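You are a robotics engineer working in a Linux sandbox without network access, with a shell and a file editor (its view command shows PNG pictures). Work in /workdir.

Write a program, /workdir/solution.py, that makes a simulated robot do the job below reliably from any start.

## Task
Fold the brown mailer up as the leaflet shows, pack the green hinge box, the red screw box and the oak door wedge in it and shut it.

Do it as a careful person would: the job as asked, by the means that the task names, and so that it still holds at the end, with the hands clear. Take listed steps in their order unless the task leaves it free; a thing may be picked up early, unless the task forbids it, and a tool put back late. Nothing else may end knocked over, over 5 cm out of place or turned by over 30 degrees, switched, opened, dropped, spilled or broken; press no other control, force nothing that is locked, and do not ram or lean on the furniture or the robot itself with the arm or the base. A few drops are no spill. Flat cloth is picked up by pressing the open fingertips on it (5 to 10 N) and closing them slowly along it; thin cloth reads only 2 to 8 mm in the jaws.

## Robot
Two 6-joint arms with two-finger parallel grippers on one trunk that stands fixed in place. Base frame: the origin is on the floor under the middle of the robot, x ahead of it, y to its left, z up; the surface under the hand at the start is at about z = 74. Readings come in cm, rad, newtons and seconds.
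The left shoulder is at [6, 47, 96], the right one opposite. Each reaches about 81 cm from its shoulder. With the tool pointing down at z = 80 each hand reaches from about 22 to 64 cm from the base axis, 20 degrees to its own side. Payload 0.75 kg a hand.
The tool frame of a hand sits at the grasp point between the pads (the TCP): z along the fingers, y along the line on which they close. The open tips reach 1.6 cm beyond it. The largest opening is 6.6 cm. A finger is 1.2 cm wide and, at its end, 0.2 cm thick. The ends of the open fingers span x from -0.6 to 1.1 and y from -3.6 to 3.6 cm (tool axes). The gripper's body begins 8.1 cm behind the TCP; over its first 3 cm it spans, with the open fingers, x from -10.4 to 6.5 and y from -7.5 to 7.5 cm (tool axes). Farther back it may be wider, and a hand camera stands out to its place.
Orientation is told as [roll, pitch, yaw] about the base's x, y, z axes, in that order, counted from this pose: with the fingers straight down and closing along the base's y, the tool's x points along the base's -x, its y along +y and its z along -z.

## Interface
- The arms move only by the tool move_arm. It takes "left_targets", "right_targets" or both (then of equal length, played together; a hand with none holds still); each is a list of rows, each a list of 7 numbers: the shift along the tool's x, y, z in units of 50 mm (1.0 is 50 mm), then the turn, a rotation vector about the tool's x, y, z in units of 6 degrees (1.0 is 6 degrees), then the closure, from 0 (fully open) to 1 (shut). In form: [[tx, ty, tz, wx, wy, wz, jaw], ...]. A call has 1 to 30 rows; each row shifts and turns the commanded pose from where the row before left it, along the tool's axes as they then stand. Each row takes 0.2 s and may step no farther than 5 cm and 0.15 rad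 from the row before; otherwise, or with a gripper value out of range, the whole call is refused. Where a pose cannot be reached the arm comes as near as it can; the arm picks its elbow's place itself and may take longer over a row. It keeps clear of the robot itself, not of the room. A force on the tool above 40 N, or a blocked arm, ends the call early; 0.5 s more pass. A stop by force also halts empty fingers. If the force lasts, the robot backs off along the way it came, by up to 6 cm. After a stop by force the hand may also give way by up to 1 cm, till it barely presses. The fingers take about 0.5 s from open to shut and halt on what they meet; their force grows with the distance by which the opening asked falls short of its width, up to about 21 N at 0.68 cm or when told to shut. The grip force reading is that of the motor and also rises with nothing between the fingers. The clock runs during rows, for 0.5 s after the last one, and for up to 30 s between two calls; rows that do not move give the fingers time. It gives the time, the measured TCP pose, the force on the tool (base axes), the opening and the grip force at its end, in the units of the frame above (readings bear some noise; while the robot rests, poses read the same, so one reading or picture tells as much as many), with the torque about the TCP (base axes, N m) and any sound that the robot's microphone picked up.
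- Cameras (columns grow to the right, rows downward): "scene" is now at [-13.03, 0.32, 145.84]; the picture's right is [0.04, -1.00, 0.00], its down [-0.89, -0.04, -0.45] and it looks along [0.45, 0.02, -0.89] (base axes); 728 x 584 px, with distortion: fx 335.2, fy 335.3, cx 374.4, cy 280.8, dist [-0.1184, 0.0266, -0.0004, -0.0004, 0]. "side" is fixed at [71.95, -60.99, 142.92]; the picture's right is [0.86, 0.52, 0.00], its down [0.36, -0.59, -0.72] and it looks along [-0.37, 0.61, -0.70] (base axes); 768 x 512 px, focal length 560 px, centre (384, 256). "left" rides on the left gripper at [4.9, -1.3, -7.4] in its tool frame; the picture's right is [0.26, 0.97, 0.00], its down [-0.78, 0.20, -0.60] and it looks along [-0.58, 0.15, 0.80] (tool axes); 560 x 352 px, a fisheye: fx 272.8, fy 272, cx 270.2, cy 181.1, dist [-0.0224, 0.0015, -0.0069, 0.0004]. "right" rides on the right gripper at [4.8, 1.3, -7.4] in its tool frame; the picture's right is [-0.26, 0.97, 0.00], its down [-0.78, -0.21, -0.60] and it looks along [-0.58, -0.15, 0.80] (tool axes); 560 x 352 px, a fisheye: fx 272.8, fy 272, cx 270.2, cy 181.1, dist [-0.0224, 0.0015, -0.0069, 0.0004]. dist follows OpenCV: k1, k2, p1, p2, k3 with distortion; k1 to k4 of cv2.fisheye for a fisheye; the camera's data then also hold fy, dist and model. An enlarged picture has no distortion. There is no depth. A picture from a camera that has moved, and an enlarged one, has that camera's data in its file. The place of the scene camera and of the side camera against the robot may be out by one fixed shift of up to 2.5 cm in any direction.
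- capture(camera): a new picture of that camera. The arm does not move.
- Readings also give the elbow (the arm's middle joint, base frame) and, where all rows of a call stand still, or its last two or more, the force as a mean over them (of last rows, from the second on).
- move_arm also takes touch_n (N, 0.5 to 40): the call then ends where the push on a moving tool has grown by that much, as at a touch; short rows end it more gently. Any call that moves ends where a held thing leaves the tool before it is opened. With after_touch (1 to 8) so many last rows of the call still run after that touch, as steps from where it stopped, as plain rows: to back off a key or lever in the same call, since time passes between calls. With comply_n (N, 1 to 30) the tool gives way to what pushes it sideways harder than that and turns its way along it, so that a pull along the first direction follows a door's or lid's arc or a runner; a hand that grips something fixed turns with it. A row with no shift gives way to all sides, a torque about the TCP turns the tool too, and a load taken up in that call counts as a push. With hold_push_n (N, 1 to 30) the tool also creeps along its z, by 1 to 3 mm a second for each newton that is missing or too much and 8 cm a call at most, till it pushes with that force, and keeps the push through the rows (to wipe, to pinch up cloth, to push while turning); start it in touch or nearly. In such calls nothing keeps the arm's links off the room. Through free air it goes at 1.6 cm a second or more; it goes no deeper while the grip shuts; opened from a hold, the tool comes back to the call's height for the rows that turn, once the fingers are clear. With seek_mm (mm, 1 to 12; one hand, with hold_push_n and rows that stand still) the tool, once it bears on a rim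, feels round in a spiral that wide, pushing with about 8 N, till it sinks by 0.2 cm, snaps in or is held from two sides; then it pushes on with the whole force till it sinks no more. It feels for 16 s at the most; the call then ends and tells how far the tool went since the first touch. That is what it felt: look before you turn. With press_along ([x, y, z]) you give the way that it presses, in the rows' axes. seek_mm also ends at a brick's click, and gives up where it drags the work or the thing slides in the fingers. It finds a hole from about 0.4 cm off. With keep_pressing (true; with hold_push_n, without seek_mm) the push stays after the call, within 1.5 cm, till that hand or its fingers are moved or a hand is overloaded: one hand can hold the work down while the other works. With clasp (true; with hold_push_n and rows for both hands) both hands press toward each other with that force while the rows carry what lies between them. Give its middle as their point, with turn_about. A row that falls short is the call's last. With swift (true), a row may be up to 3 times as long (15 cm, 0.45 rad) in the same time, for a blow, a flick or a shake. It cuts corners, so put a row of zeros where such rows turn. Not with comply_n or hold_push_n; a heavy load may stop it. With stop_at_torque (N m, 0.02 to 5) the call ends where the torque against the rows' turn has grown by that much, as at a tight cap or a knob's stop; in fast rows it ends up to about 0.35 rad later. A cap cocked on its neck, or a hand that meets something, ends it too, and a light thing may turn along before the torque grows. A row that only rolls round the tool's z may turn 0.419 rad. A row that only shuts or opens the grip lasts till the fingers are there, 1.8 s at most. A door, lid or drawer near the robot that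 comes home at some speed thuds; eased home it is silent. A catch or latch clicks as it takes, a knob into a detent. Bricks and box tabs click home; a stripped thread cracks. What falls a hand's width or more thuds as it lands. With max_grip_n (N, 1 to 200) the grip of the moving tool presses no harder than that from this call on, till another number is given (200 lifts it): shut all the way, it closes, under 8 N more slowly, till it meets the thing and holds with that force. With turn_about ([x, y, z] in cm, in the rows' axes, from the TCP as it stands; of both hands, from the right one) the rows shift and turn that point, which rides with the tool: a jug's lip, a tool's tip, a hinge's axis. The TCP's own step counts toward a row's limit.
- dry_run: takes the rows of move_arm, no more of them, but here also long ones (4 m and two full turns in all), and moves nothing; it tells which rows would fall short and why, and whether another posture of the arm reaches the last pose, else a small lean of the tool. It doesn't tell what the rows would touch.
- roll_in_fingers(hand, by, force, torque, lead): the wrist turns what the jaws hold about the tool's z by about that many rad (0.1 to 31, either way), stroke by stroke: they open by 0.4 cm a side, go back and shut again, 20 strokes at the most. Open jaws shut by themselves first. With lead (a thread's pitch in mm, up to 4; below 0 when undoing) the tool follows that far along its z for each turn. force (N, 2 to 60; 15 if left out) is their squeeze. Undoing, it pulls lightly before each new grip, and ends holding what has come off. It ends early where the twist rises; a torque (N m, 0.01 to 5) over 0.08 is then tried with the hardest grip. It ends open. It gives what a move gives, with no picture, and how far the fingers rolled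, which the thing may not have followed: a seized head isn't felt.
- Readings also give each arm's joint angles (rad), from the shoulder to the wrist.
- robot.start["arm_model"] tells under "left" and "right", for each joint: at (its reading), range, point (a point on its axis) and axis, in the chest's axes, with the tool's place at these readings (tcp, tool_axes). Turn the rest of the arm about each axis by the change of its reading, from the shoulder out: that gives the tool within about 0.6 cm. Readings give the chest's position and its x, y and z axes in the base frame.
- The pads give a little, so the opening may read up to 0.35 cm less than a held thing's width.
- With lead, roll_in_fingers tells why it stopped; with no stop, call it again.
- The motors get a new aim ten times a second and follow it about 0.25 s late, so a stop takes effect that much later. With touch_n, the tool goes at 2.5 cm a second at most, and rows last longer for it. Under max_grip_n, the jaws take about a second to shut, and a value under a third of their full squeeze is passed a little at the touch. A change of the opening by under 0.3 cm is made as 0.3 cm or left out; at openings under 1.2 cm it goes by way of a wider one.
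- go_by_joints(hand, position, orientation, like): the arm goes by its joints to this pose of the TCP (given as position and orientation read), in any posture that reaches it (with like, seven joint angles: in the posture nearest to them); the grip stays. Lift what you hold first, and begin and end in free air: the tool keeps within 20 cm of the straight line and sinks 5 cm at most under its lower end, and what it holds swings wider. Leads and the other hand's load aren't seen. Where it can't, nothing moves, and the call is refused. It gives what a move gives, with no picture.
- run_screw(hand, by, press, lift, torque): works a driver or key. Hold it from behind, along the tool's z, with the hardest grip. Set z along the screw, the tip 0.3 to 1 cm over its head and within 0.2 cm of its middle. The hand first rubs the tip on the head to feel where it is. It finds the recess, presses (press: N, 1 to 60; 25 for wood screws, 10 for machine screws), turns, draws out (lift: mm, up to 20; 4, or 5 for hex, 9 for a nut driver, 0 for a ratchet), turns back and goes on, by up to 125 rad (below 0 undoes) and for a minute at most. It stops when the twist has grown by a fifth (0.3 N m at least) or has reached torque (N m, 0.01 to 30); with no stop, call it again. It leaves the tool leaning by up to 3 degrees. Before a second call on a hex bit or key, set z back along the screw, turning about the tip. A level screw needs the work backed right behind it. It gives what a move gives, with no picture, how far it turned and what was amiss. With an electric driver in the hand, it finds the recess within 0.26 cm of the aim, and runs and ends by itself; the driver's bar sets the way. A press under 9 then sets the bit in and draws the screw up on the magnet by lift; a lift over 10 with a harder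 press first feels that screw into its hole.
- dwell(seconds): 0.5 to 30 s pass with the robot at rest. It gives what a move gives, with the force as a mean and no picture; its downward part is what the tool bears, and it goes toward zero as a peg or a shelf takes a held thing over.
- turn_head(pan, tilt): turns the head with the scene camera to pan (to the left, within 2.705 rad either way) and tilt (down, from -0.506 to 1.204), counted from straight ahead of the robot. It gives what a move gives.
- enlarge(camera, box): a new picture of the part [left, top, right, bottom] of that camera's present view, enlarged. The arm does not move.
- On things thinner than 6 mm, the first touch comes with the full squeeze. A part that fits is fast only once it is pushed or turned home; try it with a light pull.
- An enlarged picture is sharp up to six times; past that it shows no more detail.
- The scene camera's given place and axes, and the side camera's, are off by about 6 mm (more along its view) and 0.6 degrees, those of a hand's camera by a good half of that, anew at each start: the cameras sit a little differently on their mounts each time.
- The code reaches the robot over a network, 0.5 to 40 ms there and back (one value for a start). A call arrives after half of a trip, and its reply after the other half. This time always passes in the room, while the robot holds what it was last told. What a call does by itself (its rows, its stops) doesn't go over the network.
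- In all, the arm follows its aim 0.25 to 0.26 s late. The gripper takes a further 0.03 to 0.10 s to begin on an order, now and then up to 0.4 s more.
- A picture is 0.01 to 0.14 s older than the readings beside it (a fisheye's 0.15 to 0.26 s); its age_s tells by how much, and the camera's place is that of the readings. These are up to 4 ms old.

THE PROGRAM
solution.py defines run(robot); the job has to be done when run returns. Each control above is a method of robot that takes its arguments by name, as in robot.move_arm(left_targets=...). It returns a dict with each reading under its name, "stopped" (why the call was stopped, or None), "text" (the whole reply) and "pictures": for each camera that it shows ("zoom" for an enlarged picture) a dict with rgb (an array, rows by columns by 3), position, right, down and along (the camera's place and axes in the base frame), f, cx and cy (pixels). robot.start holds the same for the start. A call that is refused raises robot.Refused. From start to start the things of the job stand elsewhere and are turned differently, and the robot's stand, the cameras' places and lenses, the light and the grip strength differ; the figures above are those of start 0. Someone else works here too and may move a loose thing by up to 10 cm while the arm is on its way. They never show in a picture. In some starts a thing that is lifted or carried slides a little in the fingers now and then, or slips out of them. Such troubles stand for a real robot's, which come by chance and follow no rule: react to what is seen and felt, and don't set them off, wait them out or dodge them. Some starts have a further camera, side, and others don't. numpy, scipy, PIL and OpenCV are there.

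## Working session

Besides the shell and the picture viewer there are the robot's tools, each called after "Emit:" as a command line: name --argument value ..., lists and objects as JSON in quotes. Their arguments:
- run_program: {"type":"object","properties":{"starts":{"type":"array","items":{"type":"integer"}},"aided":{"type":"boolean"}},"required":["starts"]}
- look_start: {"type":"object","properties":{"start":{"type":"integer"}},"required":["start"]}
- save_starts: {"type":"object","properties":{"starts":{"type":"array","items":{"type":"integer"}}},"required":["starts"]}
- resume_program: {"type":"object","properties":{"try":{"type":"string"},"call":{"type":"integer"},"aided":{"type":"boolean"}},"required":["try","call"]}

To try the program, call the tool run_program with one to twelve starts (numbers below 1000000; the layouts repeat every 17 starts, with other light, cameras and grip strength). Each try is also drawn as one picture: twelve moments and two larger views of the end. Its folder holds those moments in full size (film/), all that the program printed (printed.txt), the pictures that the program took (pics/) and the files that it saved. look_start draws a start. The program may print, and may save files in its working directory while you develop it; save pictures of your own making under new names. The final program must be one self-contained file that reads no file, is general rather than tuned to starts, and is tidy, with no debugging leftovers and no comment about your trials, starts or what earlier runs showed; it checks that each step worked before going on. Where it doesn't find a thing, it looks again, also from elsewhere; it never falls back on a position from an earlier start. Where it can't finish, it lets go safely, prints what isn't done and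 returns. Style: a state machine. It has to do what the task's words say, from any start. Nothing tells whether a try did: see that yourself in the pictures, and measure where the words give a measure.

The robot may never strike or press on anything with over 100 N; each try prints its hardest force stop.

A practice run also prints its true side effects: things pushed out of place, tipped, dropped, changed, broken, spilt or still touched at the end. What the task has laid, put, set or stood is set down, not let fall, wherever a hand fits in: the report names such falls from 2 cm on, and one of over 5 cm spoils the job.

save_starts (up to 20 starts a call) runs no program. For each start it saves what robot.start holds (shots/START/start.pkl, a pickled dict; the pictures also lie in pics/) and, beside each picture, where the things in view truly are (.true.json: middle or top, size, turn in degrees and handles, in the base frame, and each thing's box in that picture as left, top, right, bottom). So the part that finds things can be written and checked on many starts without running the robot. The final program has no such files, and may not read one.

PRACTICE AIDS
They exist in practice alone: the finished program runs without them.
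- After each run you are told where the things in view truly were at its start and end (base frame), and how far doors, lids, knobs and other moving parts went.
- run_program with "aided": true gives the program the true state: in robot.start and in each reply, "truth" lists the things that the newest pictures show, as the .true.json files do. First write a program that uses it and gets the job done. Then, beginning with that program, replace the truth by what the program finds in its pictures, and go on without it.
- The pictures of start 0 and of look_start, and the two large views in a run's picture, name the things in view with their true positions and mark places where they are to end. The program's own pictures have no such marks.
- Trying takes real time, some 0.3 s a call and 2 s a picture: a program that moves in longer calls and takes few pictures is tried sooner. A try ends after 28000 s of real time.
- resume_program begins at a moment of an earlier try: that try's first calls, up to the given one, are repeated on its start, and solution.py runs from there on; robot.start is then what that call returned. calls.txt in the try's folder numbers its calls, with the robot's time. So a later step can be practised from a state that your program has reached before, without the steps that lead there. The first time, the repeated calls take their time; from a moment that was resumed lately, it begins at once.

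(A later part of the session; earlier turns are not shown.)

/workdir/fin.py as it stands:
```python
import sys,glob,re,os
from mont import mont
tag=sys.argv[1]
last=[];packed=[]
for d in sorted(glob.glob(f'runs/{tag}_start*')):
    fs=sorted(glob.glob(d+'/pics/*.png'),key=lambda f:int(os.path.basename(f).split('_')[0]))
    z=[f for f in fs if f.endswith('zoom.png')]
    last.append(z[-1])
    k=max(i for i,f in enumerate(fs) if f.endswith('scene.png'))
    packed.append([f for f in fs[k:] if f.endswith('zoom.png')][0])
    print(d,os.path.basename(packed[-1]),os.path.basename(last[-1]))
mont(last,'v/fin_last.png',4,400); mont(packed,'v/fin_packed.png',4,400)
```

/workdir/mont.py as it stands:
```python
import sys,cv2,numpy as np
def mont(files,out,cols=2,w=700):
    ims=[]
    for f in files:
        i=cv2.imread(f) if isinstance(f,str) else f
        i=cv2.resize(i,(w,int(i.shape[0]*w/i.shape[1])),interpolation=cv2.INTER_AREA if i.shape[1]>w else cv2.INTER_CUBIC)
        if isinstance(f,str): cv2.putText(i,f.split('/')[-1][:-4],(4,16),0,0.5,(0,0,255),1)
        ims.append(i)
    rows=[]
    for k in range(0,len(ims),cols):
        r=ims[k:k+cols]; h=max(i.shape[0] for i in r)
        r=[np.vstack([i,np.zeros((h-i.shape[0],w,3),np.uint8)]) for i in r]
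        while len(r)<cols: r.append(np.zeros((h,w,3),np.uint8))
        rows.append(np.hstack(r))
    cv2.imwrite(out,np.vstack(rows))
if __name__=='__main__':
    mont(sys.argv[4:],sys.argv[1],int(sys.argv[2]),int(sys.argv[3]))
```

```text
truly, at the end (base frame, cm): brown mailer middle [35.9, -1.3, 74.1], turned -91.0 degrees; green hinge box middle [36.4, 3.5, 75.2], turned 179.0 degrees; brown mailer inside top [36.3, -1.3, 74.3], turned -91.0 degrees; red screw box middle [36.0, -2.0, 75.2], turned -1.0 degrees; oak door wedge middle [36.0, -6.5, 75.2], turned -1.0 degrees; brown mailer right wall top middle [35.7, -10.5, 80.5], turned to 88.9 degrees (shut 90.0, open 0.0); brown mailer right front ear middle [32.5, -10.5, 77.2], turned to 89.5 degrees (shut 90.0, open 0.0); brown mailer right outer wall middle [35.7, -10.9, 77.3], turned to 89.6 degrees (shut 90.0, open 0.0); brown mailer right inner wall middle [35.7, -10.2, 77.4], turned to 91.1 degrees (shut 90.0, open 0.0); brown mailer right lid wing middle [35.9, -9.8, 77.9], turned to 88.3 degrees (shut 90.0, open 0.0); brown mailer left wall top middle [36.1, 8.0, 80.5], turned to 89.0 degrees (shut 90.0, open 0.0); brown mailer right back ear middle [38.8, -10.6, 77.1], turned to 89.5 degrees (shut 90.0, open 0.0); brown mailer left front ear middle [33.0, 8.1, 77.2], turned to 89.5 degrees (shut 90.0, open 0.0); brown mailer left outer wall middle [36.1, 8.3, 77.3], turned to 89.6 degrees (shut 90.0, open 0.0); brown mailer left inner wall middle [36.1, 7.6, 77.4], turned to 90.4 degrees (shut 90.0, open 0.0); brown mailer left lid wing middle [36.2, 7.2, 77.9], turned to 89.0 degrees (shut 90.0, open 0.0)
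truly, parts that move: brown mailer right lid wing turns from 90 (shut) to 0 (open) degrees: 0 at the start, -1.6 to 91.1 on the way, 88.3 at the end; brown mailer lid turns from 90 (shut) to 0 (open) degrees: -0 at the start, -44.8 to 91.5 on the way, 91.5 at the end; brown mailer right back ear turns from 90 (shut) to 0 (open) degrees: 0 at the start, -19.5 to 155.7 on the way, 89.5 at the end; brown mailer back wall turns from 90 (shut) to 0 (open) degrees: -0 at the start, -0.1 to 149.5 on the way, 90.6 at the end; brown mailer tuck flap turns from 90 (shut) to 0 (open) degrees: -0 at the start, -1.1 to 112.4 on the way, 88.1 at the end; brown mailer left lid wing turns from 90 (shut) to 0 (open) degrees: 0 at the start, -13.6 to 91 on the way, 89 at the end; brown mailer right outer wall turns from 90 (shut) to 0 (open) degrees: -0 at the start, -0 to 90.4 on the way, 89.6 at the end; brown mailer right wall top turns from 90 (shut) to 0 (open) degrees: 0 at the start, 0 to 89.3 on the way, 88.9 at the end

start 1012: the program ran to its end; ended at 1121 s after 638 calls; force stops 0; side effects: none; picture: runs/091_start1012/film.png
truly, at the start (base frame, cm): brown mailer middle [30.3, -3.5, 74.1], turned -62.0 degrees; green hinge box middle [38.0, 28.5, 74.9], turned -155.0 degrees; brown mailer inside top [30.6, -3.3, 74.3], turned -62.0 degrees; red screw box middle [35.1, -29.3, 74.9], turned -1.0 degrees; oak door wedge middle [29.4, -40.3, 74.9], turned 103.0 degrees; brown mailer left back ear middle [32.5, 10.9, 74.1], turned to 0.0 degrees (shut 90.0, open 0.0); brown mailer back wall middle [38.1, 0.6, 74.1], turned to -0.0 degrees (shut 90.0, open 0.0); brown mailer left lid wing middle [40.7, 14.2, 74.1], turned to 0.0 degrees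 (shut 90.0, open 0.0); brown mailer lid middle [45.7, 4.6, 74.1], turned to -0.0 degrees (shut 90.0, open 0.0); brown mailer left outer wall middle [24.3, 7.8, 74.1], turned to -0.0 degrees (shut 90.0, open 0.0); brown mailer left wall top middle [22.7, 10.9, 74.1], turned to 0.0 degrees (shut 90.0, open 0.0); brown mailer left inner wall middle [21.1, 13.9, 74.1], turned to 0.0 degrees (shut 90.0, open 0.0); brown mailer tuck flap middle [53.0, 8.5, 74.1], turned to -0.0 degrees (shut 90.0, open 0.0); brown mailer left front ear middle [17.1, 2.9, 74.1], turned to -0.0 degrees (shut 90.0, open 0.0); brown mailer right back ear middle [43.4, -9.8, 74.1], turned to 0.0 degrees (shut 90.0, open 0.0); brown mailer front wall middle [22.5, -7.6, 74.1], turned to 0.0 degrees (shut 90.0, open 0.0)
truly, at the end (base frame, cm): brown mailer middle [37.2, -1.1, 74.1], turned -91.0 degrees; green hinge box middle [38.0, 3.6, 75.2], turned 178.0 degrees; brown mailer inside top [37.6, -1.1, 74.3], turned -91.0 degrees; red screw box middle [37.3, -2.1, 75.2], turned 179.0 degrees; oak door wedge middle [37.4, -6.6, 75.2], turned 2.0 degrees; brown mailer right wall top middle [37.1, -10.3, 80.5], turned to 87.7 degrees (shut 90.0, open 0.0); brown mailer right front ear middle [33.9, -10.3, 77.2], turned to 89.5 degrees (shut 90.0, open 0.0); brown mailer right outer wall middle [37.1, -10.7, 77.3], turned to 89.6 degrees (shut 90.0, open 0.0); brown mailer right inner wall middle [37.1, -10.0, 77.4], turned to 92.6 degrees (shut 90.0, open 0.0); brown mailer right lid wing middle [37.2, -9.6, 77.9], turned to 88.1 degrees (shut 90.0, open 0.0); brown mailer left wall top middle [37.4, 8.2, 80.5], turned to 87.9 degrees (shut 90.0, open 0.0); brown mailer right back ear middle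 [40.2, -10.4, 77.1], turned to 89.5 degrees (shut 90.0, open 0.0); brown mailer left front ear middle [34.2, 8.3, 77.2], turned to 89.5 degrees (shut 90.0, open 0.0); brown mailer left outer wall middle [37.4, 8.5, 77.3], turned to 89.6 degrees (shut 90.0, open 0.0); brown mailer left inner wall middle [37.4, 7.8, 77.4], turned to 91.5 degrees (shut 90.0, open 0.0); brown mailer left lid wing middle [37.5, 7.4, 77.9], turned to 89.0 degrees (shut 90.0, open 0.0)
truly, parts that move: brown mailer left back ear turns from 90 (shut) to 0 (open) degrees: 0 at the start, -31.1 to 154 on the way, 89.5 at the end; brown mailer back wall turns from 90 (shut) to 0 (open) degrees: -0 at the start, -0 to 148.9 on the way, 91 at the end; brown mailer left lid wing turns from 90 (shut) to 0 (open) degrees: 0 at the start, -13.8 to 91.1 on the way, 89 at the end; brown mailer lid turns from 90 (shut) to 0 (open) degrees: -0 at the start, -43.7 to 91.5 on the way, 91.5 at the end; brown mailer left outer wall turns from 90 (shut) to 0 (open) degrees: -0 at the start, -0.1 to 90.4 on the way, 89.6 at the end; brown mailer left wall top turns from 90 (shut) to 0 (open) degrees: 0 at the start, -0.4 to 89.3 on the way, 87.9 at the end; brown mailer left inner wall turns from 90 (shut) to 0 (open) degrees: 0 at the start, 0 to 109.7 on the way, 91.5 at the end; brown mailer tuck flap turns from 90 (shut) to 0 (open) degrees: -0 at the start, -1.1 to 114.4 on the way, 88.1 at the end
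set_aside: the jaws missed the red screw box

start 1020: the program ran to its end; ended at 1074 s after 612 calls; force stops 0; side effects: none; picture: runs/091_start1020/film.png
truly, at the start (base frame, cm): brown mailer middle [31.9, -11.5, 74.1], turned -119.0 degrees; green hinge box middle [45.2, 24.6, 74.9], turned 116.0 degrees; brown mailer inside top [32.3, -11.7, 74.3], turned -119.0 degrees; red screw box middle [30.0, -34.5, 74.9], turned 57.0 degrees; oak door wedge middle [49.8, -36.7, 74.9], turned -179.0 degrees; brown mailer right back ear middle [33.7, -26.0, 74.1], turned to 0.0 degrees (shut 90.0, open 0.0); brown mailer right lid wing middle [41.9, -29.5, 74.1], turned to 0.0 degrees (shut 90.0, open 0.0); brown mailer right outer wall middle [25.7, -22.6, 74.1], turned to -0.0 degrees (shut 90.0, open 0.0); brown mailer right wall top middle [23.9, -25.6, 74.1], turned to 0.0 degrees (shut 90.0, open 0.0); brown mailer right inner wall middle [22.3, -28.6, 74.1], turned to 0.0 degrees (shut 90.0, open 0.0); brown mailer back wall middle [39.6, -15.8, 74.1], turned to -0.0 degrees (shut 90.0, open 0.0); brown mailer lid middle [47.1, -20.0, 74.1], turned to -0.0 degrees (shut 90.0, open 0.0); brown mailer left front ear middle [30.1, 3.0, 74.1], turned to -0.0 degrees (shut 90.0, open 0.0); brown mailer front wall middle [24.3, -7.2, 74.1], turned to 0.0 degrees (shut 90.0, open 0.0); brown mailer left outer wall middle [38.2, -0.4, 74.1], turned to -0.0 degrees (shut 90.0, open 0.0); brown mailer tuck flap middle [54.3, -24.1, 74.1], turned to -0.0 degrees (shut 90.0, open 0.0)
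truly, at the end (base frame, cm): brown mailer middle [37.0, -0.6, 74.1], turned -91.0 degrees; green hinge box middle [37.3, 4.3, 75.2], turned 0.0 degrees; brown mailer inside top [37.4, -0.6, 74.3], turned -91.0 degrees; red screw box middle [37.6, -1.3, 75.2], turned 1.0 degrees; oak door wedge middle [37.7, -5.8, 75.2], turned 3.0 degrees; brown mailer right wall top middle [36.9, -9.9, 80.5], turned to 88.2 degrees (shut 90.0, open 0.0); brown mailer right front ear middle [33.7, -9.9, 77.2], turned to 89.5 degrees (shut 90.0, open 0.0); brown mailer right outer wall middle [36.9, -10.2, 77.3], turned to 89.6 degrees (shut 90.0, open 0.0); brown mailer left wall top middle [37.1, 8.6, 80.5], turned to 86.9 degrees (shut 90.0, open 0.0); brown mailer right inner wall middle [36.9, -9.5, 77.4], turned to 91.2 degrees (shut 90.0, open 0.0); brown mailer right lid wing middle [37.0, -9.1, 77.9], turned to 88.9 degrees (shut 90.0, open 0.0); brown mailer right back ear middle [40.0, -9.9, 77.1], turned to 89.5 degrees (shut 90.0, open 0.0); brown mailer left front ear middle [33.9, 8.7, 77.2], turned to 89.5 degrees (shut 90.0, open 0.0); brown mailer left outer wall middle [37.1, 9.0, 77.3], turned to 89.6 degrees (shut 90.0, open 0.0); brown mailer left inner wall middle [37.1, 8.2, 77.4], turned to 92.5 degrees (shut 90.0, open 0.0); brown mailer left lid wing middle [37.2, 7.8, 77.9], turned to 89.0 degrees (shut 90.0, open 0.0)
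truly, parts that move: brown mailer right back ear turns from 90 (shut) to 0 (open) degrees: 0 at the start, -18.8 to 155 on the way, 89.5 at the end; brown mailer right lid wing turns from 90 (shut) to 0 (open) degrees: 0 at the start, -2.4 to 91.4 on the way, 88.9 at the end; brown mailer right outer wall turns from 90 (shut) to 0 (open) degrees: -0 at the start, -0 to 90.4 on the way, 89.6 at the end; brown mailer right wall top turns from 90 (shut) to 0 (open) degrees: 0 at the start, 0 to 89.2 on the way, 88.2 at the end; brown mailer right inner wall turns from 90 (shut) to 0 (open) degrees: 0 at the start, 0 to 110.5 on the way, 91.2 at the end; brown mailer back wall turns from 90 (shut) to 0 (open) degrees: -0 at the start, -0 to 149.1 on the way, 91 at the end; brown mailer lid turns from 90 (shut) to 0 (open) degrees: -0 at the start, -43.4 to 91.5 on the way, 91.5 at the end; brown mailer left front ear turns from 90 (shut) to 0 (open) degrees: -0 at the start, -34.9 to 148.4 on the way, 89.5 at the end

start 1043: the program ran to its end; ended at 1055 s after 600 calls; force stops 0; side effects: none; picture: runs/091_start1043/film.png
truly, at the start (base frame, cm): brown mailer middle [32.4, -5.9, 74.1], turned -98.0 degrees; green hinge box middle [24.9, 40.8, 74.9], turned -17.0 degrees; brown mailer inside top [32.8, -5.9, 74.3], turned -98.0 degrees; red screw box middle [28.6, -34.8, 74.9], turned -167.0 degrees; oak door wedge middle [42.0, -30.8, 74.9], turned 155.0 degrees; brown mailer right back ear middle [39.4, -18.7, 74.1], turned to 0.0 degrees (shut 90.0, open 0.0); brown mailer right wall top middle [30.2, -22.0, 74.1], turned to 0.0 degrees (shut 90.0, open 0.0); brown mailer right inner wall middle [29.7, -25.4, 74.1], turned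 to 0.0 degrees (shut 90.0, open 0.0); brown mailer right lid wing middle [48.3, -18.9, 74.1], turned to 0.0 degrees (shut 90.0, open 0.0); brown mailer right outer wall middle [30.7, -18.5, 74.1], turned to -0.0 degrees (shut 90.0, open 0.0); brown mailer left front ear middle [25.4, 6.9, 74.1], turned to -0.0 degrees (shut 90.0, open 0.0); brown mailer left outer wall middle [34.1, 6.7, 74.1], turned to -0.0 degrees (shut 90.0, open 0.0); brown mailer left wall top middle [34.6, 10.2, 74.1], turned to 0.0 degrees (shut 90.0, open 0.0); brown mailer left inner wall middle [35.0, 13.6, 74.1], turned to 0.0 degrees (shut 90.0, open 0.0); brown mailer back wall middle [41.1, -7.1, 74.1], turned to -0.0 degrees (shut 90.0, open 0.0); brown mailer right front ear middle [22.2, -16.4, 74.1], turned to -0.0 degrees (shut 90.0, open 0.0)
truly, at the end (base frame, cm): brown mailer middle [36.0, -1.6, 74.1], turned -91.0 degrees; green hinge box middle [36.6, 3.1, 75.2], turned 178.0 degrees; brown mailer inside top [36.4, -1.6, 74.3], turned -91.0 degrees; red screw box middle [36.3, -2.5, 75.2], turned -1.0 degrees; oak door wedge middle [36.0, -6.9, 75.2], turned -1.0 degrees; brown mailer right wall top middle [35.8, -10.9, 80.5], turned to 88.6 degrees (shut 90.0, open 0.0); brown mailer right front ear middle [32.6, -10.8, 77.2], turned to 89.5 degrees (shut 90.0, open 0.0); brown mailer right outer wall middle [35.8, -11.2, 77.3], turned to 89.6 degrees (shut 90.0, open 0.0); brown mailer right inner wall middle [35.8, -10.5, 77.4], turned to 91.4 degrees (shut 90.0, open 0.0); brown mailer right lid wing middle [35.9, -10.1, 77.9], turned to 88.3 degrees (shut 90.0, open 0.0); brown mailer left wall top middle [36.2, 7.7, 80.5], turned to 87.9 degrees (shut 90.0, open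 0.0); brown mailer right back ear middle [38.9, -10.9, 77.1], turned to 89.5 degrees (shut 90.0, open 0.0); brown mailer left front ear middle [33.0, 7.7, 77.2], turned to 89.5 degrees (shut 90.0, open 0.0); brown mailer left outer wall middle [36.2, 8.0, 77.3], turned to 89.6 degrees (shut 90.0, open 0.0); brown mailer left inner wall middle [36.2, 7.3, 77.4], turned to 91.5 degrees (shut 90.0, open 0.0); brown mailer left lid wing middle [36.3, 6.9, 77.9], turned to 89.0 degrees (shut 90.0, open 0.0)
truly, parts that move: brown mailer right back ear turns from 90 (shut) to 0 (open) degrees: 0 at the start, -19.7 to 153.8 on the way, 89.5 at the end; brown mailer right wall top turns from 90 (shut) to 0 (open) degrees: 0 at the start, -0.4 to 89 on the way, 88.6 at the end; brown mailer right inner wall turns from 90 (shut) to 0 (open) degrees: 0 at the start, 0 to 111.7 on the way, 91.4 at the end; brown mailer right lid wing turns from 90 (shut) to 0 (open) degrees: 0 at the start, -0.6 to 91.2 on the way, 88.3 at the end; brown mailer right outer wall turns from 90 (shut) to 0 (open) degrees: -0 at the start, -0.1 to 90.4 on the way, 89.6 at the end; brown mailer left front ear turns from 90 (shut) to 0 (open) degrees: -0 at the start, -28.2 to 148.5 on the way, 89.5 at the end; brown mailer left outer wall turns from 90 (shut) to 0 (open) degrees: -0 at the start, -0.1 to 90.4 on the way, 89.6 at the end; brown mailer left wall top turns from 90 (shut) to 0 (open) degrees: 0 at the start, -0.4 to 89.3 on the way, 87.9 at the end

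start 1029: the program ran to its end; ended at 1058 s after 593 calls; force stops 0; side effects: none; picture: runs/091_start1029/film.png
truly, at the start (base frame, cm): brown mailer middle [30.3, -3.5, 74.1], turned -62.0 degrees; green hinge box middle [38.0, 28.5, 74.9], turned -155.0 degrees; brown mailer inside top [30.6, -3.3, 74.3], turned -62.0 degrees; red screw box middle [35.1, -29.3, 74.9], turned -1.0 degrees; oak door wedge middle [29.4, -40.3, 74.9], turned 103.0 degrees; brown mailer right inner wall middle [39.4, -20.9, 74.1], turned to 0.0 degrees (shut 90.0, open 0.0); brown mailer left back ear middle [32.5, 10.9, 74.1], turned to 0.0 degrees (shut 90.0, open 0.0); brown mailer back wall middle [38.1, 0.6, 74.1], turned to -0.0 degrees (shut 90.0, open 0.0); brown mailer right wall top middle [37.8, -17.9, 74.1], turned to 0.0 degrees (shut 90.0, open 0.0); brown mailer left lid wing middle [40.7, 14.2, 74.1], turned to 0.0 degrees (shut 90.0, open 0.0); brown mailer lid middle [45.7, 4.6, 74.1], turned to -0.0 degrees (shut 90.0, open 0.0); brown mailer left outer wall middle [24.3, 7.8, 74.1], turned to -0.0 degrees (shut 90.0, open 0.0); brown mailer left wall top middle [22.7, 10.9, 74.1], turned to 0.0 degrees (shut 90.0, open 0.0); brown mailer right outer wall middle [36.2, -14.8, 74.1], turned to -0.0 degrees (shut 90.0, open 0.0); brown mailer left inner wall middle [21.1, 13.9, 74.1], turned to 0.0 degrees (shut 90.0, open 0.0); brown mailer right back ear middle [43.4, -9.8, 74.1], turned to 0.0 degrees (shut 90.0, open 0.0)
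truly, at the end (base frame, cm): brown mailer middle [37.0, -1.1, 74.1], turned -91.0 degrees; green hinge box middle [37.5, 3.6, 75.2], turned 179.0 degrees; brown mailer inside top [37.4, -1.1, 74.3], turned -91.0 degrees; red screw box middle [37.1, -2.0, 75.2], turned 179.0 degrees; oak door wedge middle [37.1, -6.5, 75.2], turned 0.0 degrees; brown mailer right wall top middle [36.8, -10.4, 80.5], turned to 87.3 degrees (shut 90.0, open 0.0); brown mailer right front ear middle [33.7, -10.3, 77.2], turned to 89.5 degrees (shut 90.0, open 0.0); brown mailer right outer wall middle [36.8, -10.7, 77.3], turned to 89.6 degrees (shut 90.0, open 0.0); brown mailer right inner wall middle [36.8, -10.0, 77.4], turned to 92.4 degrees (shut 90.0, open 0.0); brown mailer right lid wing middle [37.0, -9.6, 77.9], turned to 88.7 degrees (shut 90.0, open 0.0); brown mailer left wall top middle [37.1, 8.2, 80.5], turned to 88.6 degrees (shut 90.0, open 0.0); brown mailer right back ear middle [39.9, -10.4, 77.1], turned to 89.5 degrees (shut 90.0, open 0.0); brown mailer left front ear middle [33.9, 8.2, 77.2], turned to 89.5 degrees (shut 90.0, open 0.0); brown mailer left outer wall middle [37.1, 8.5, 77.3], turned to 89.6 degrees (shut 90.0, open 0.0); brown mailer left inner wall middle [37.1, 7.8, 77.4], turned to 90.8 degrees (shut 90.0, open 0.0); brown mailer left lid wing middle [37.2, 7.4, 77.9], turned to 89.0 degrees (shut 90.0, open 0.0)
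truly, parts that move: brown mailer right inner wall turns from 90 (shut) to 0 (open) degrees: 0 at the start, 0 to 112.5 on the way, 92.4 at the end; brown mailer left back ear turns from 90 (shut) to 0 (open) degrees: 0 at the start, -34.3 to 155.5 on the way, 89.5 at the end; brown mailer back wall turns from 90 (shut) to 0 (open) degrees: -0 at the start, -0 to 149.8 on the way, 91 at the end; brown mailer right wall top turns from 90 (shut) to 0 (open) degrees: 0 at the start, 0 to 88.1 on the way, 87.3 at the end; brown mailer left lid wing turns from 90 (shut) to 0 (open) degrees: 0 at the start, -13.6 to 90.5 on the way, 89 at the end; brown mailer lid turns from 90 (shut) to 0 (open) degrees: -0 at the start, -44 to 91.5 on the way, 91.5 at the end; brown mailer left outer wall turns from 90 (shut) to 0 (open) degrees: -0 at the start, -0 to 90.4 on the way, 89.6 at the end; brown mailer left wall top turns from 90 (shut) to 0 (open) degrees: 0 at the start, 0 to 90.5 on the way, 88.6 at the end
```

```bash
cd /workdir && cp solution.py old/solution_091.py && export OMP_NUM_THREADS=1 && python3 fin.py 091; for d in runs/091_*; do echo == $d; cat $d/printed.txt | head -20; done
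```

```text
runs/091_start1012 621_zoom.png 689_zoom.png
runs/091_start1020 597_zoom.png 665_zoom.png
runs/091_start1029 575_zoom.png 643_zoom.png
runs/091_start1033 639_zoom.png 707_zoom.png
runs/091_start1035 732_zoom.png 799_zoom.png
runs/091_start1038 687_zoom.png 755_zoom.png
runs/091_start1041 601_zoom.png 669_zoom.png
runs/091_start1043 583_zoom.png 651_zoom.png
runs/091_start1044 577_zoom.png 645_zoom.png
runs/091_start1053 607_zoom.png 676_zoom.png
== runs/091_start1012
set_aside: the jaws missed the red screw box
== runs/091_start1020
== runs/091_start1029
== runs/091_start1033
== runs/091_start1035
inspect: the mailer does not look as it should
pack: the thing has slipped out
== runs/091_start1038
== runs/091_start1041
== runs/091_start1043
== runs/091_start1044
== runs/091_start1053
```

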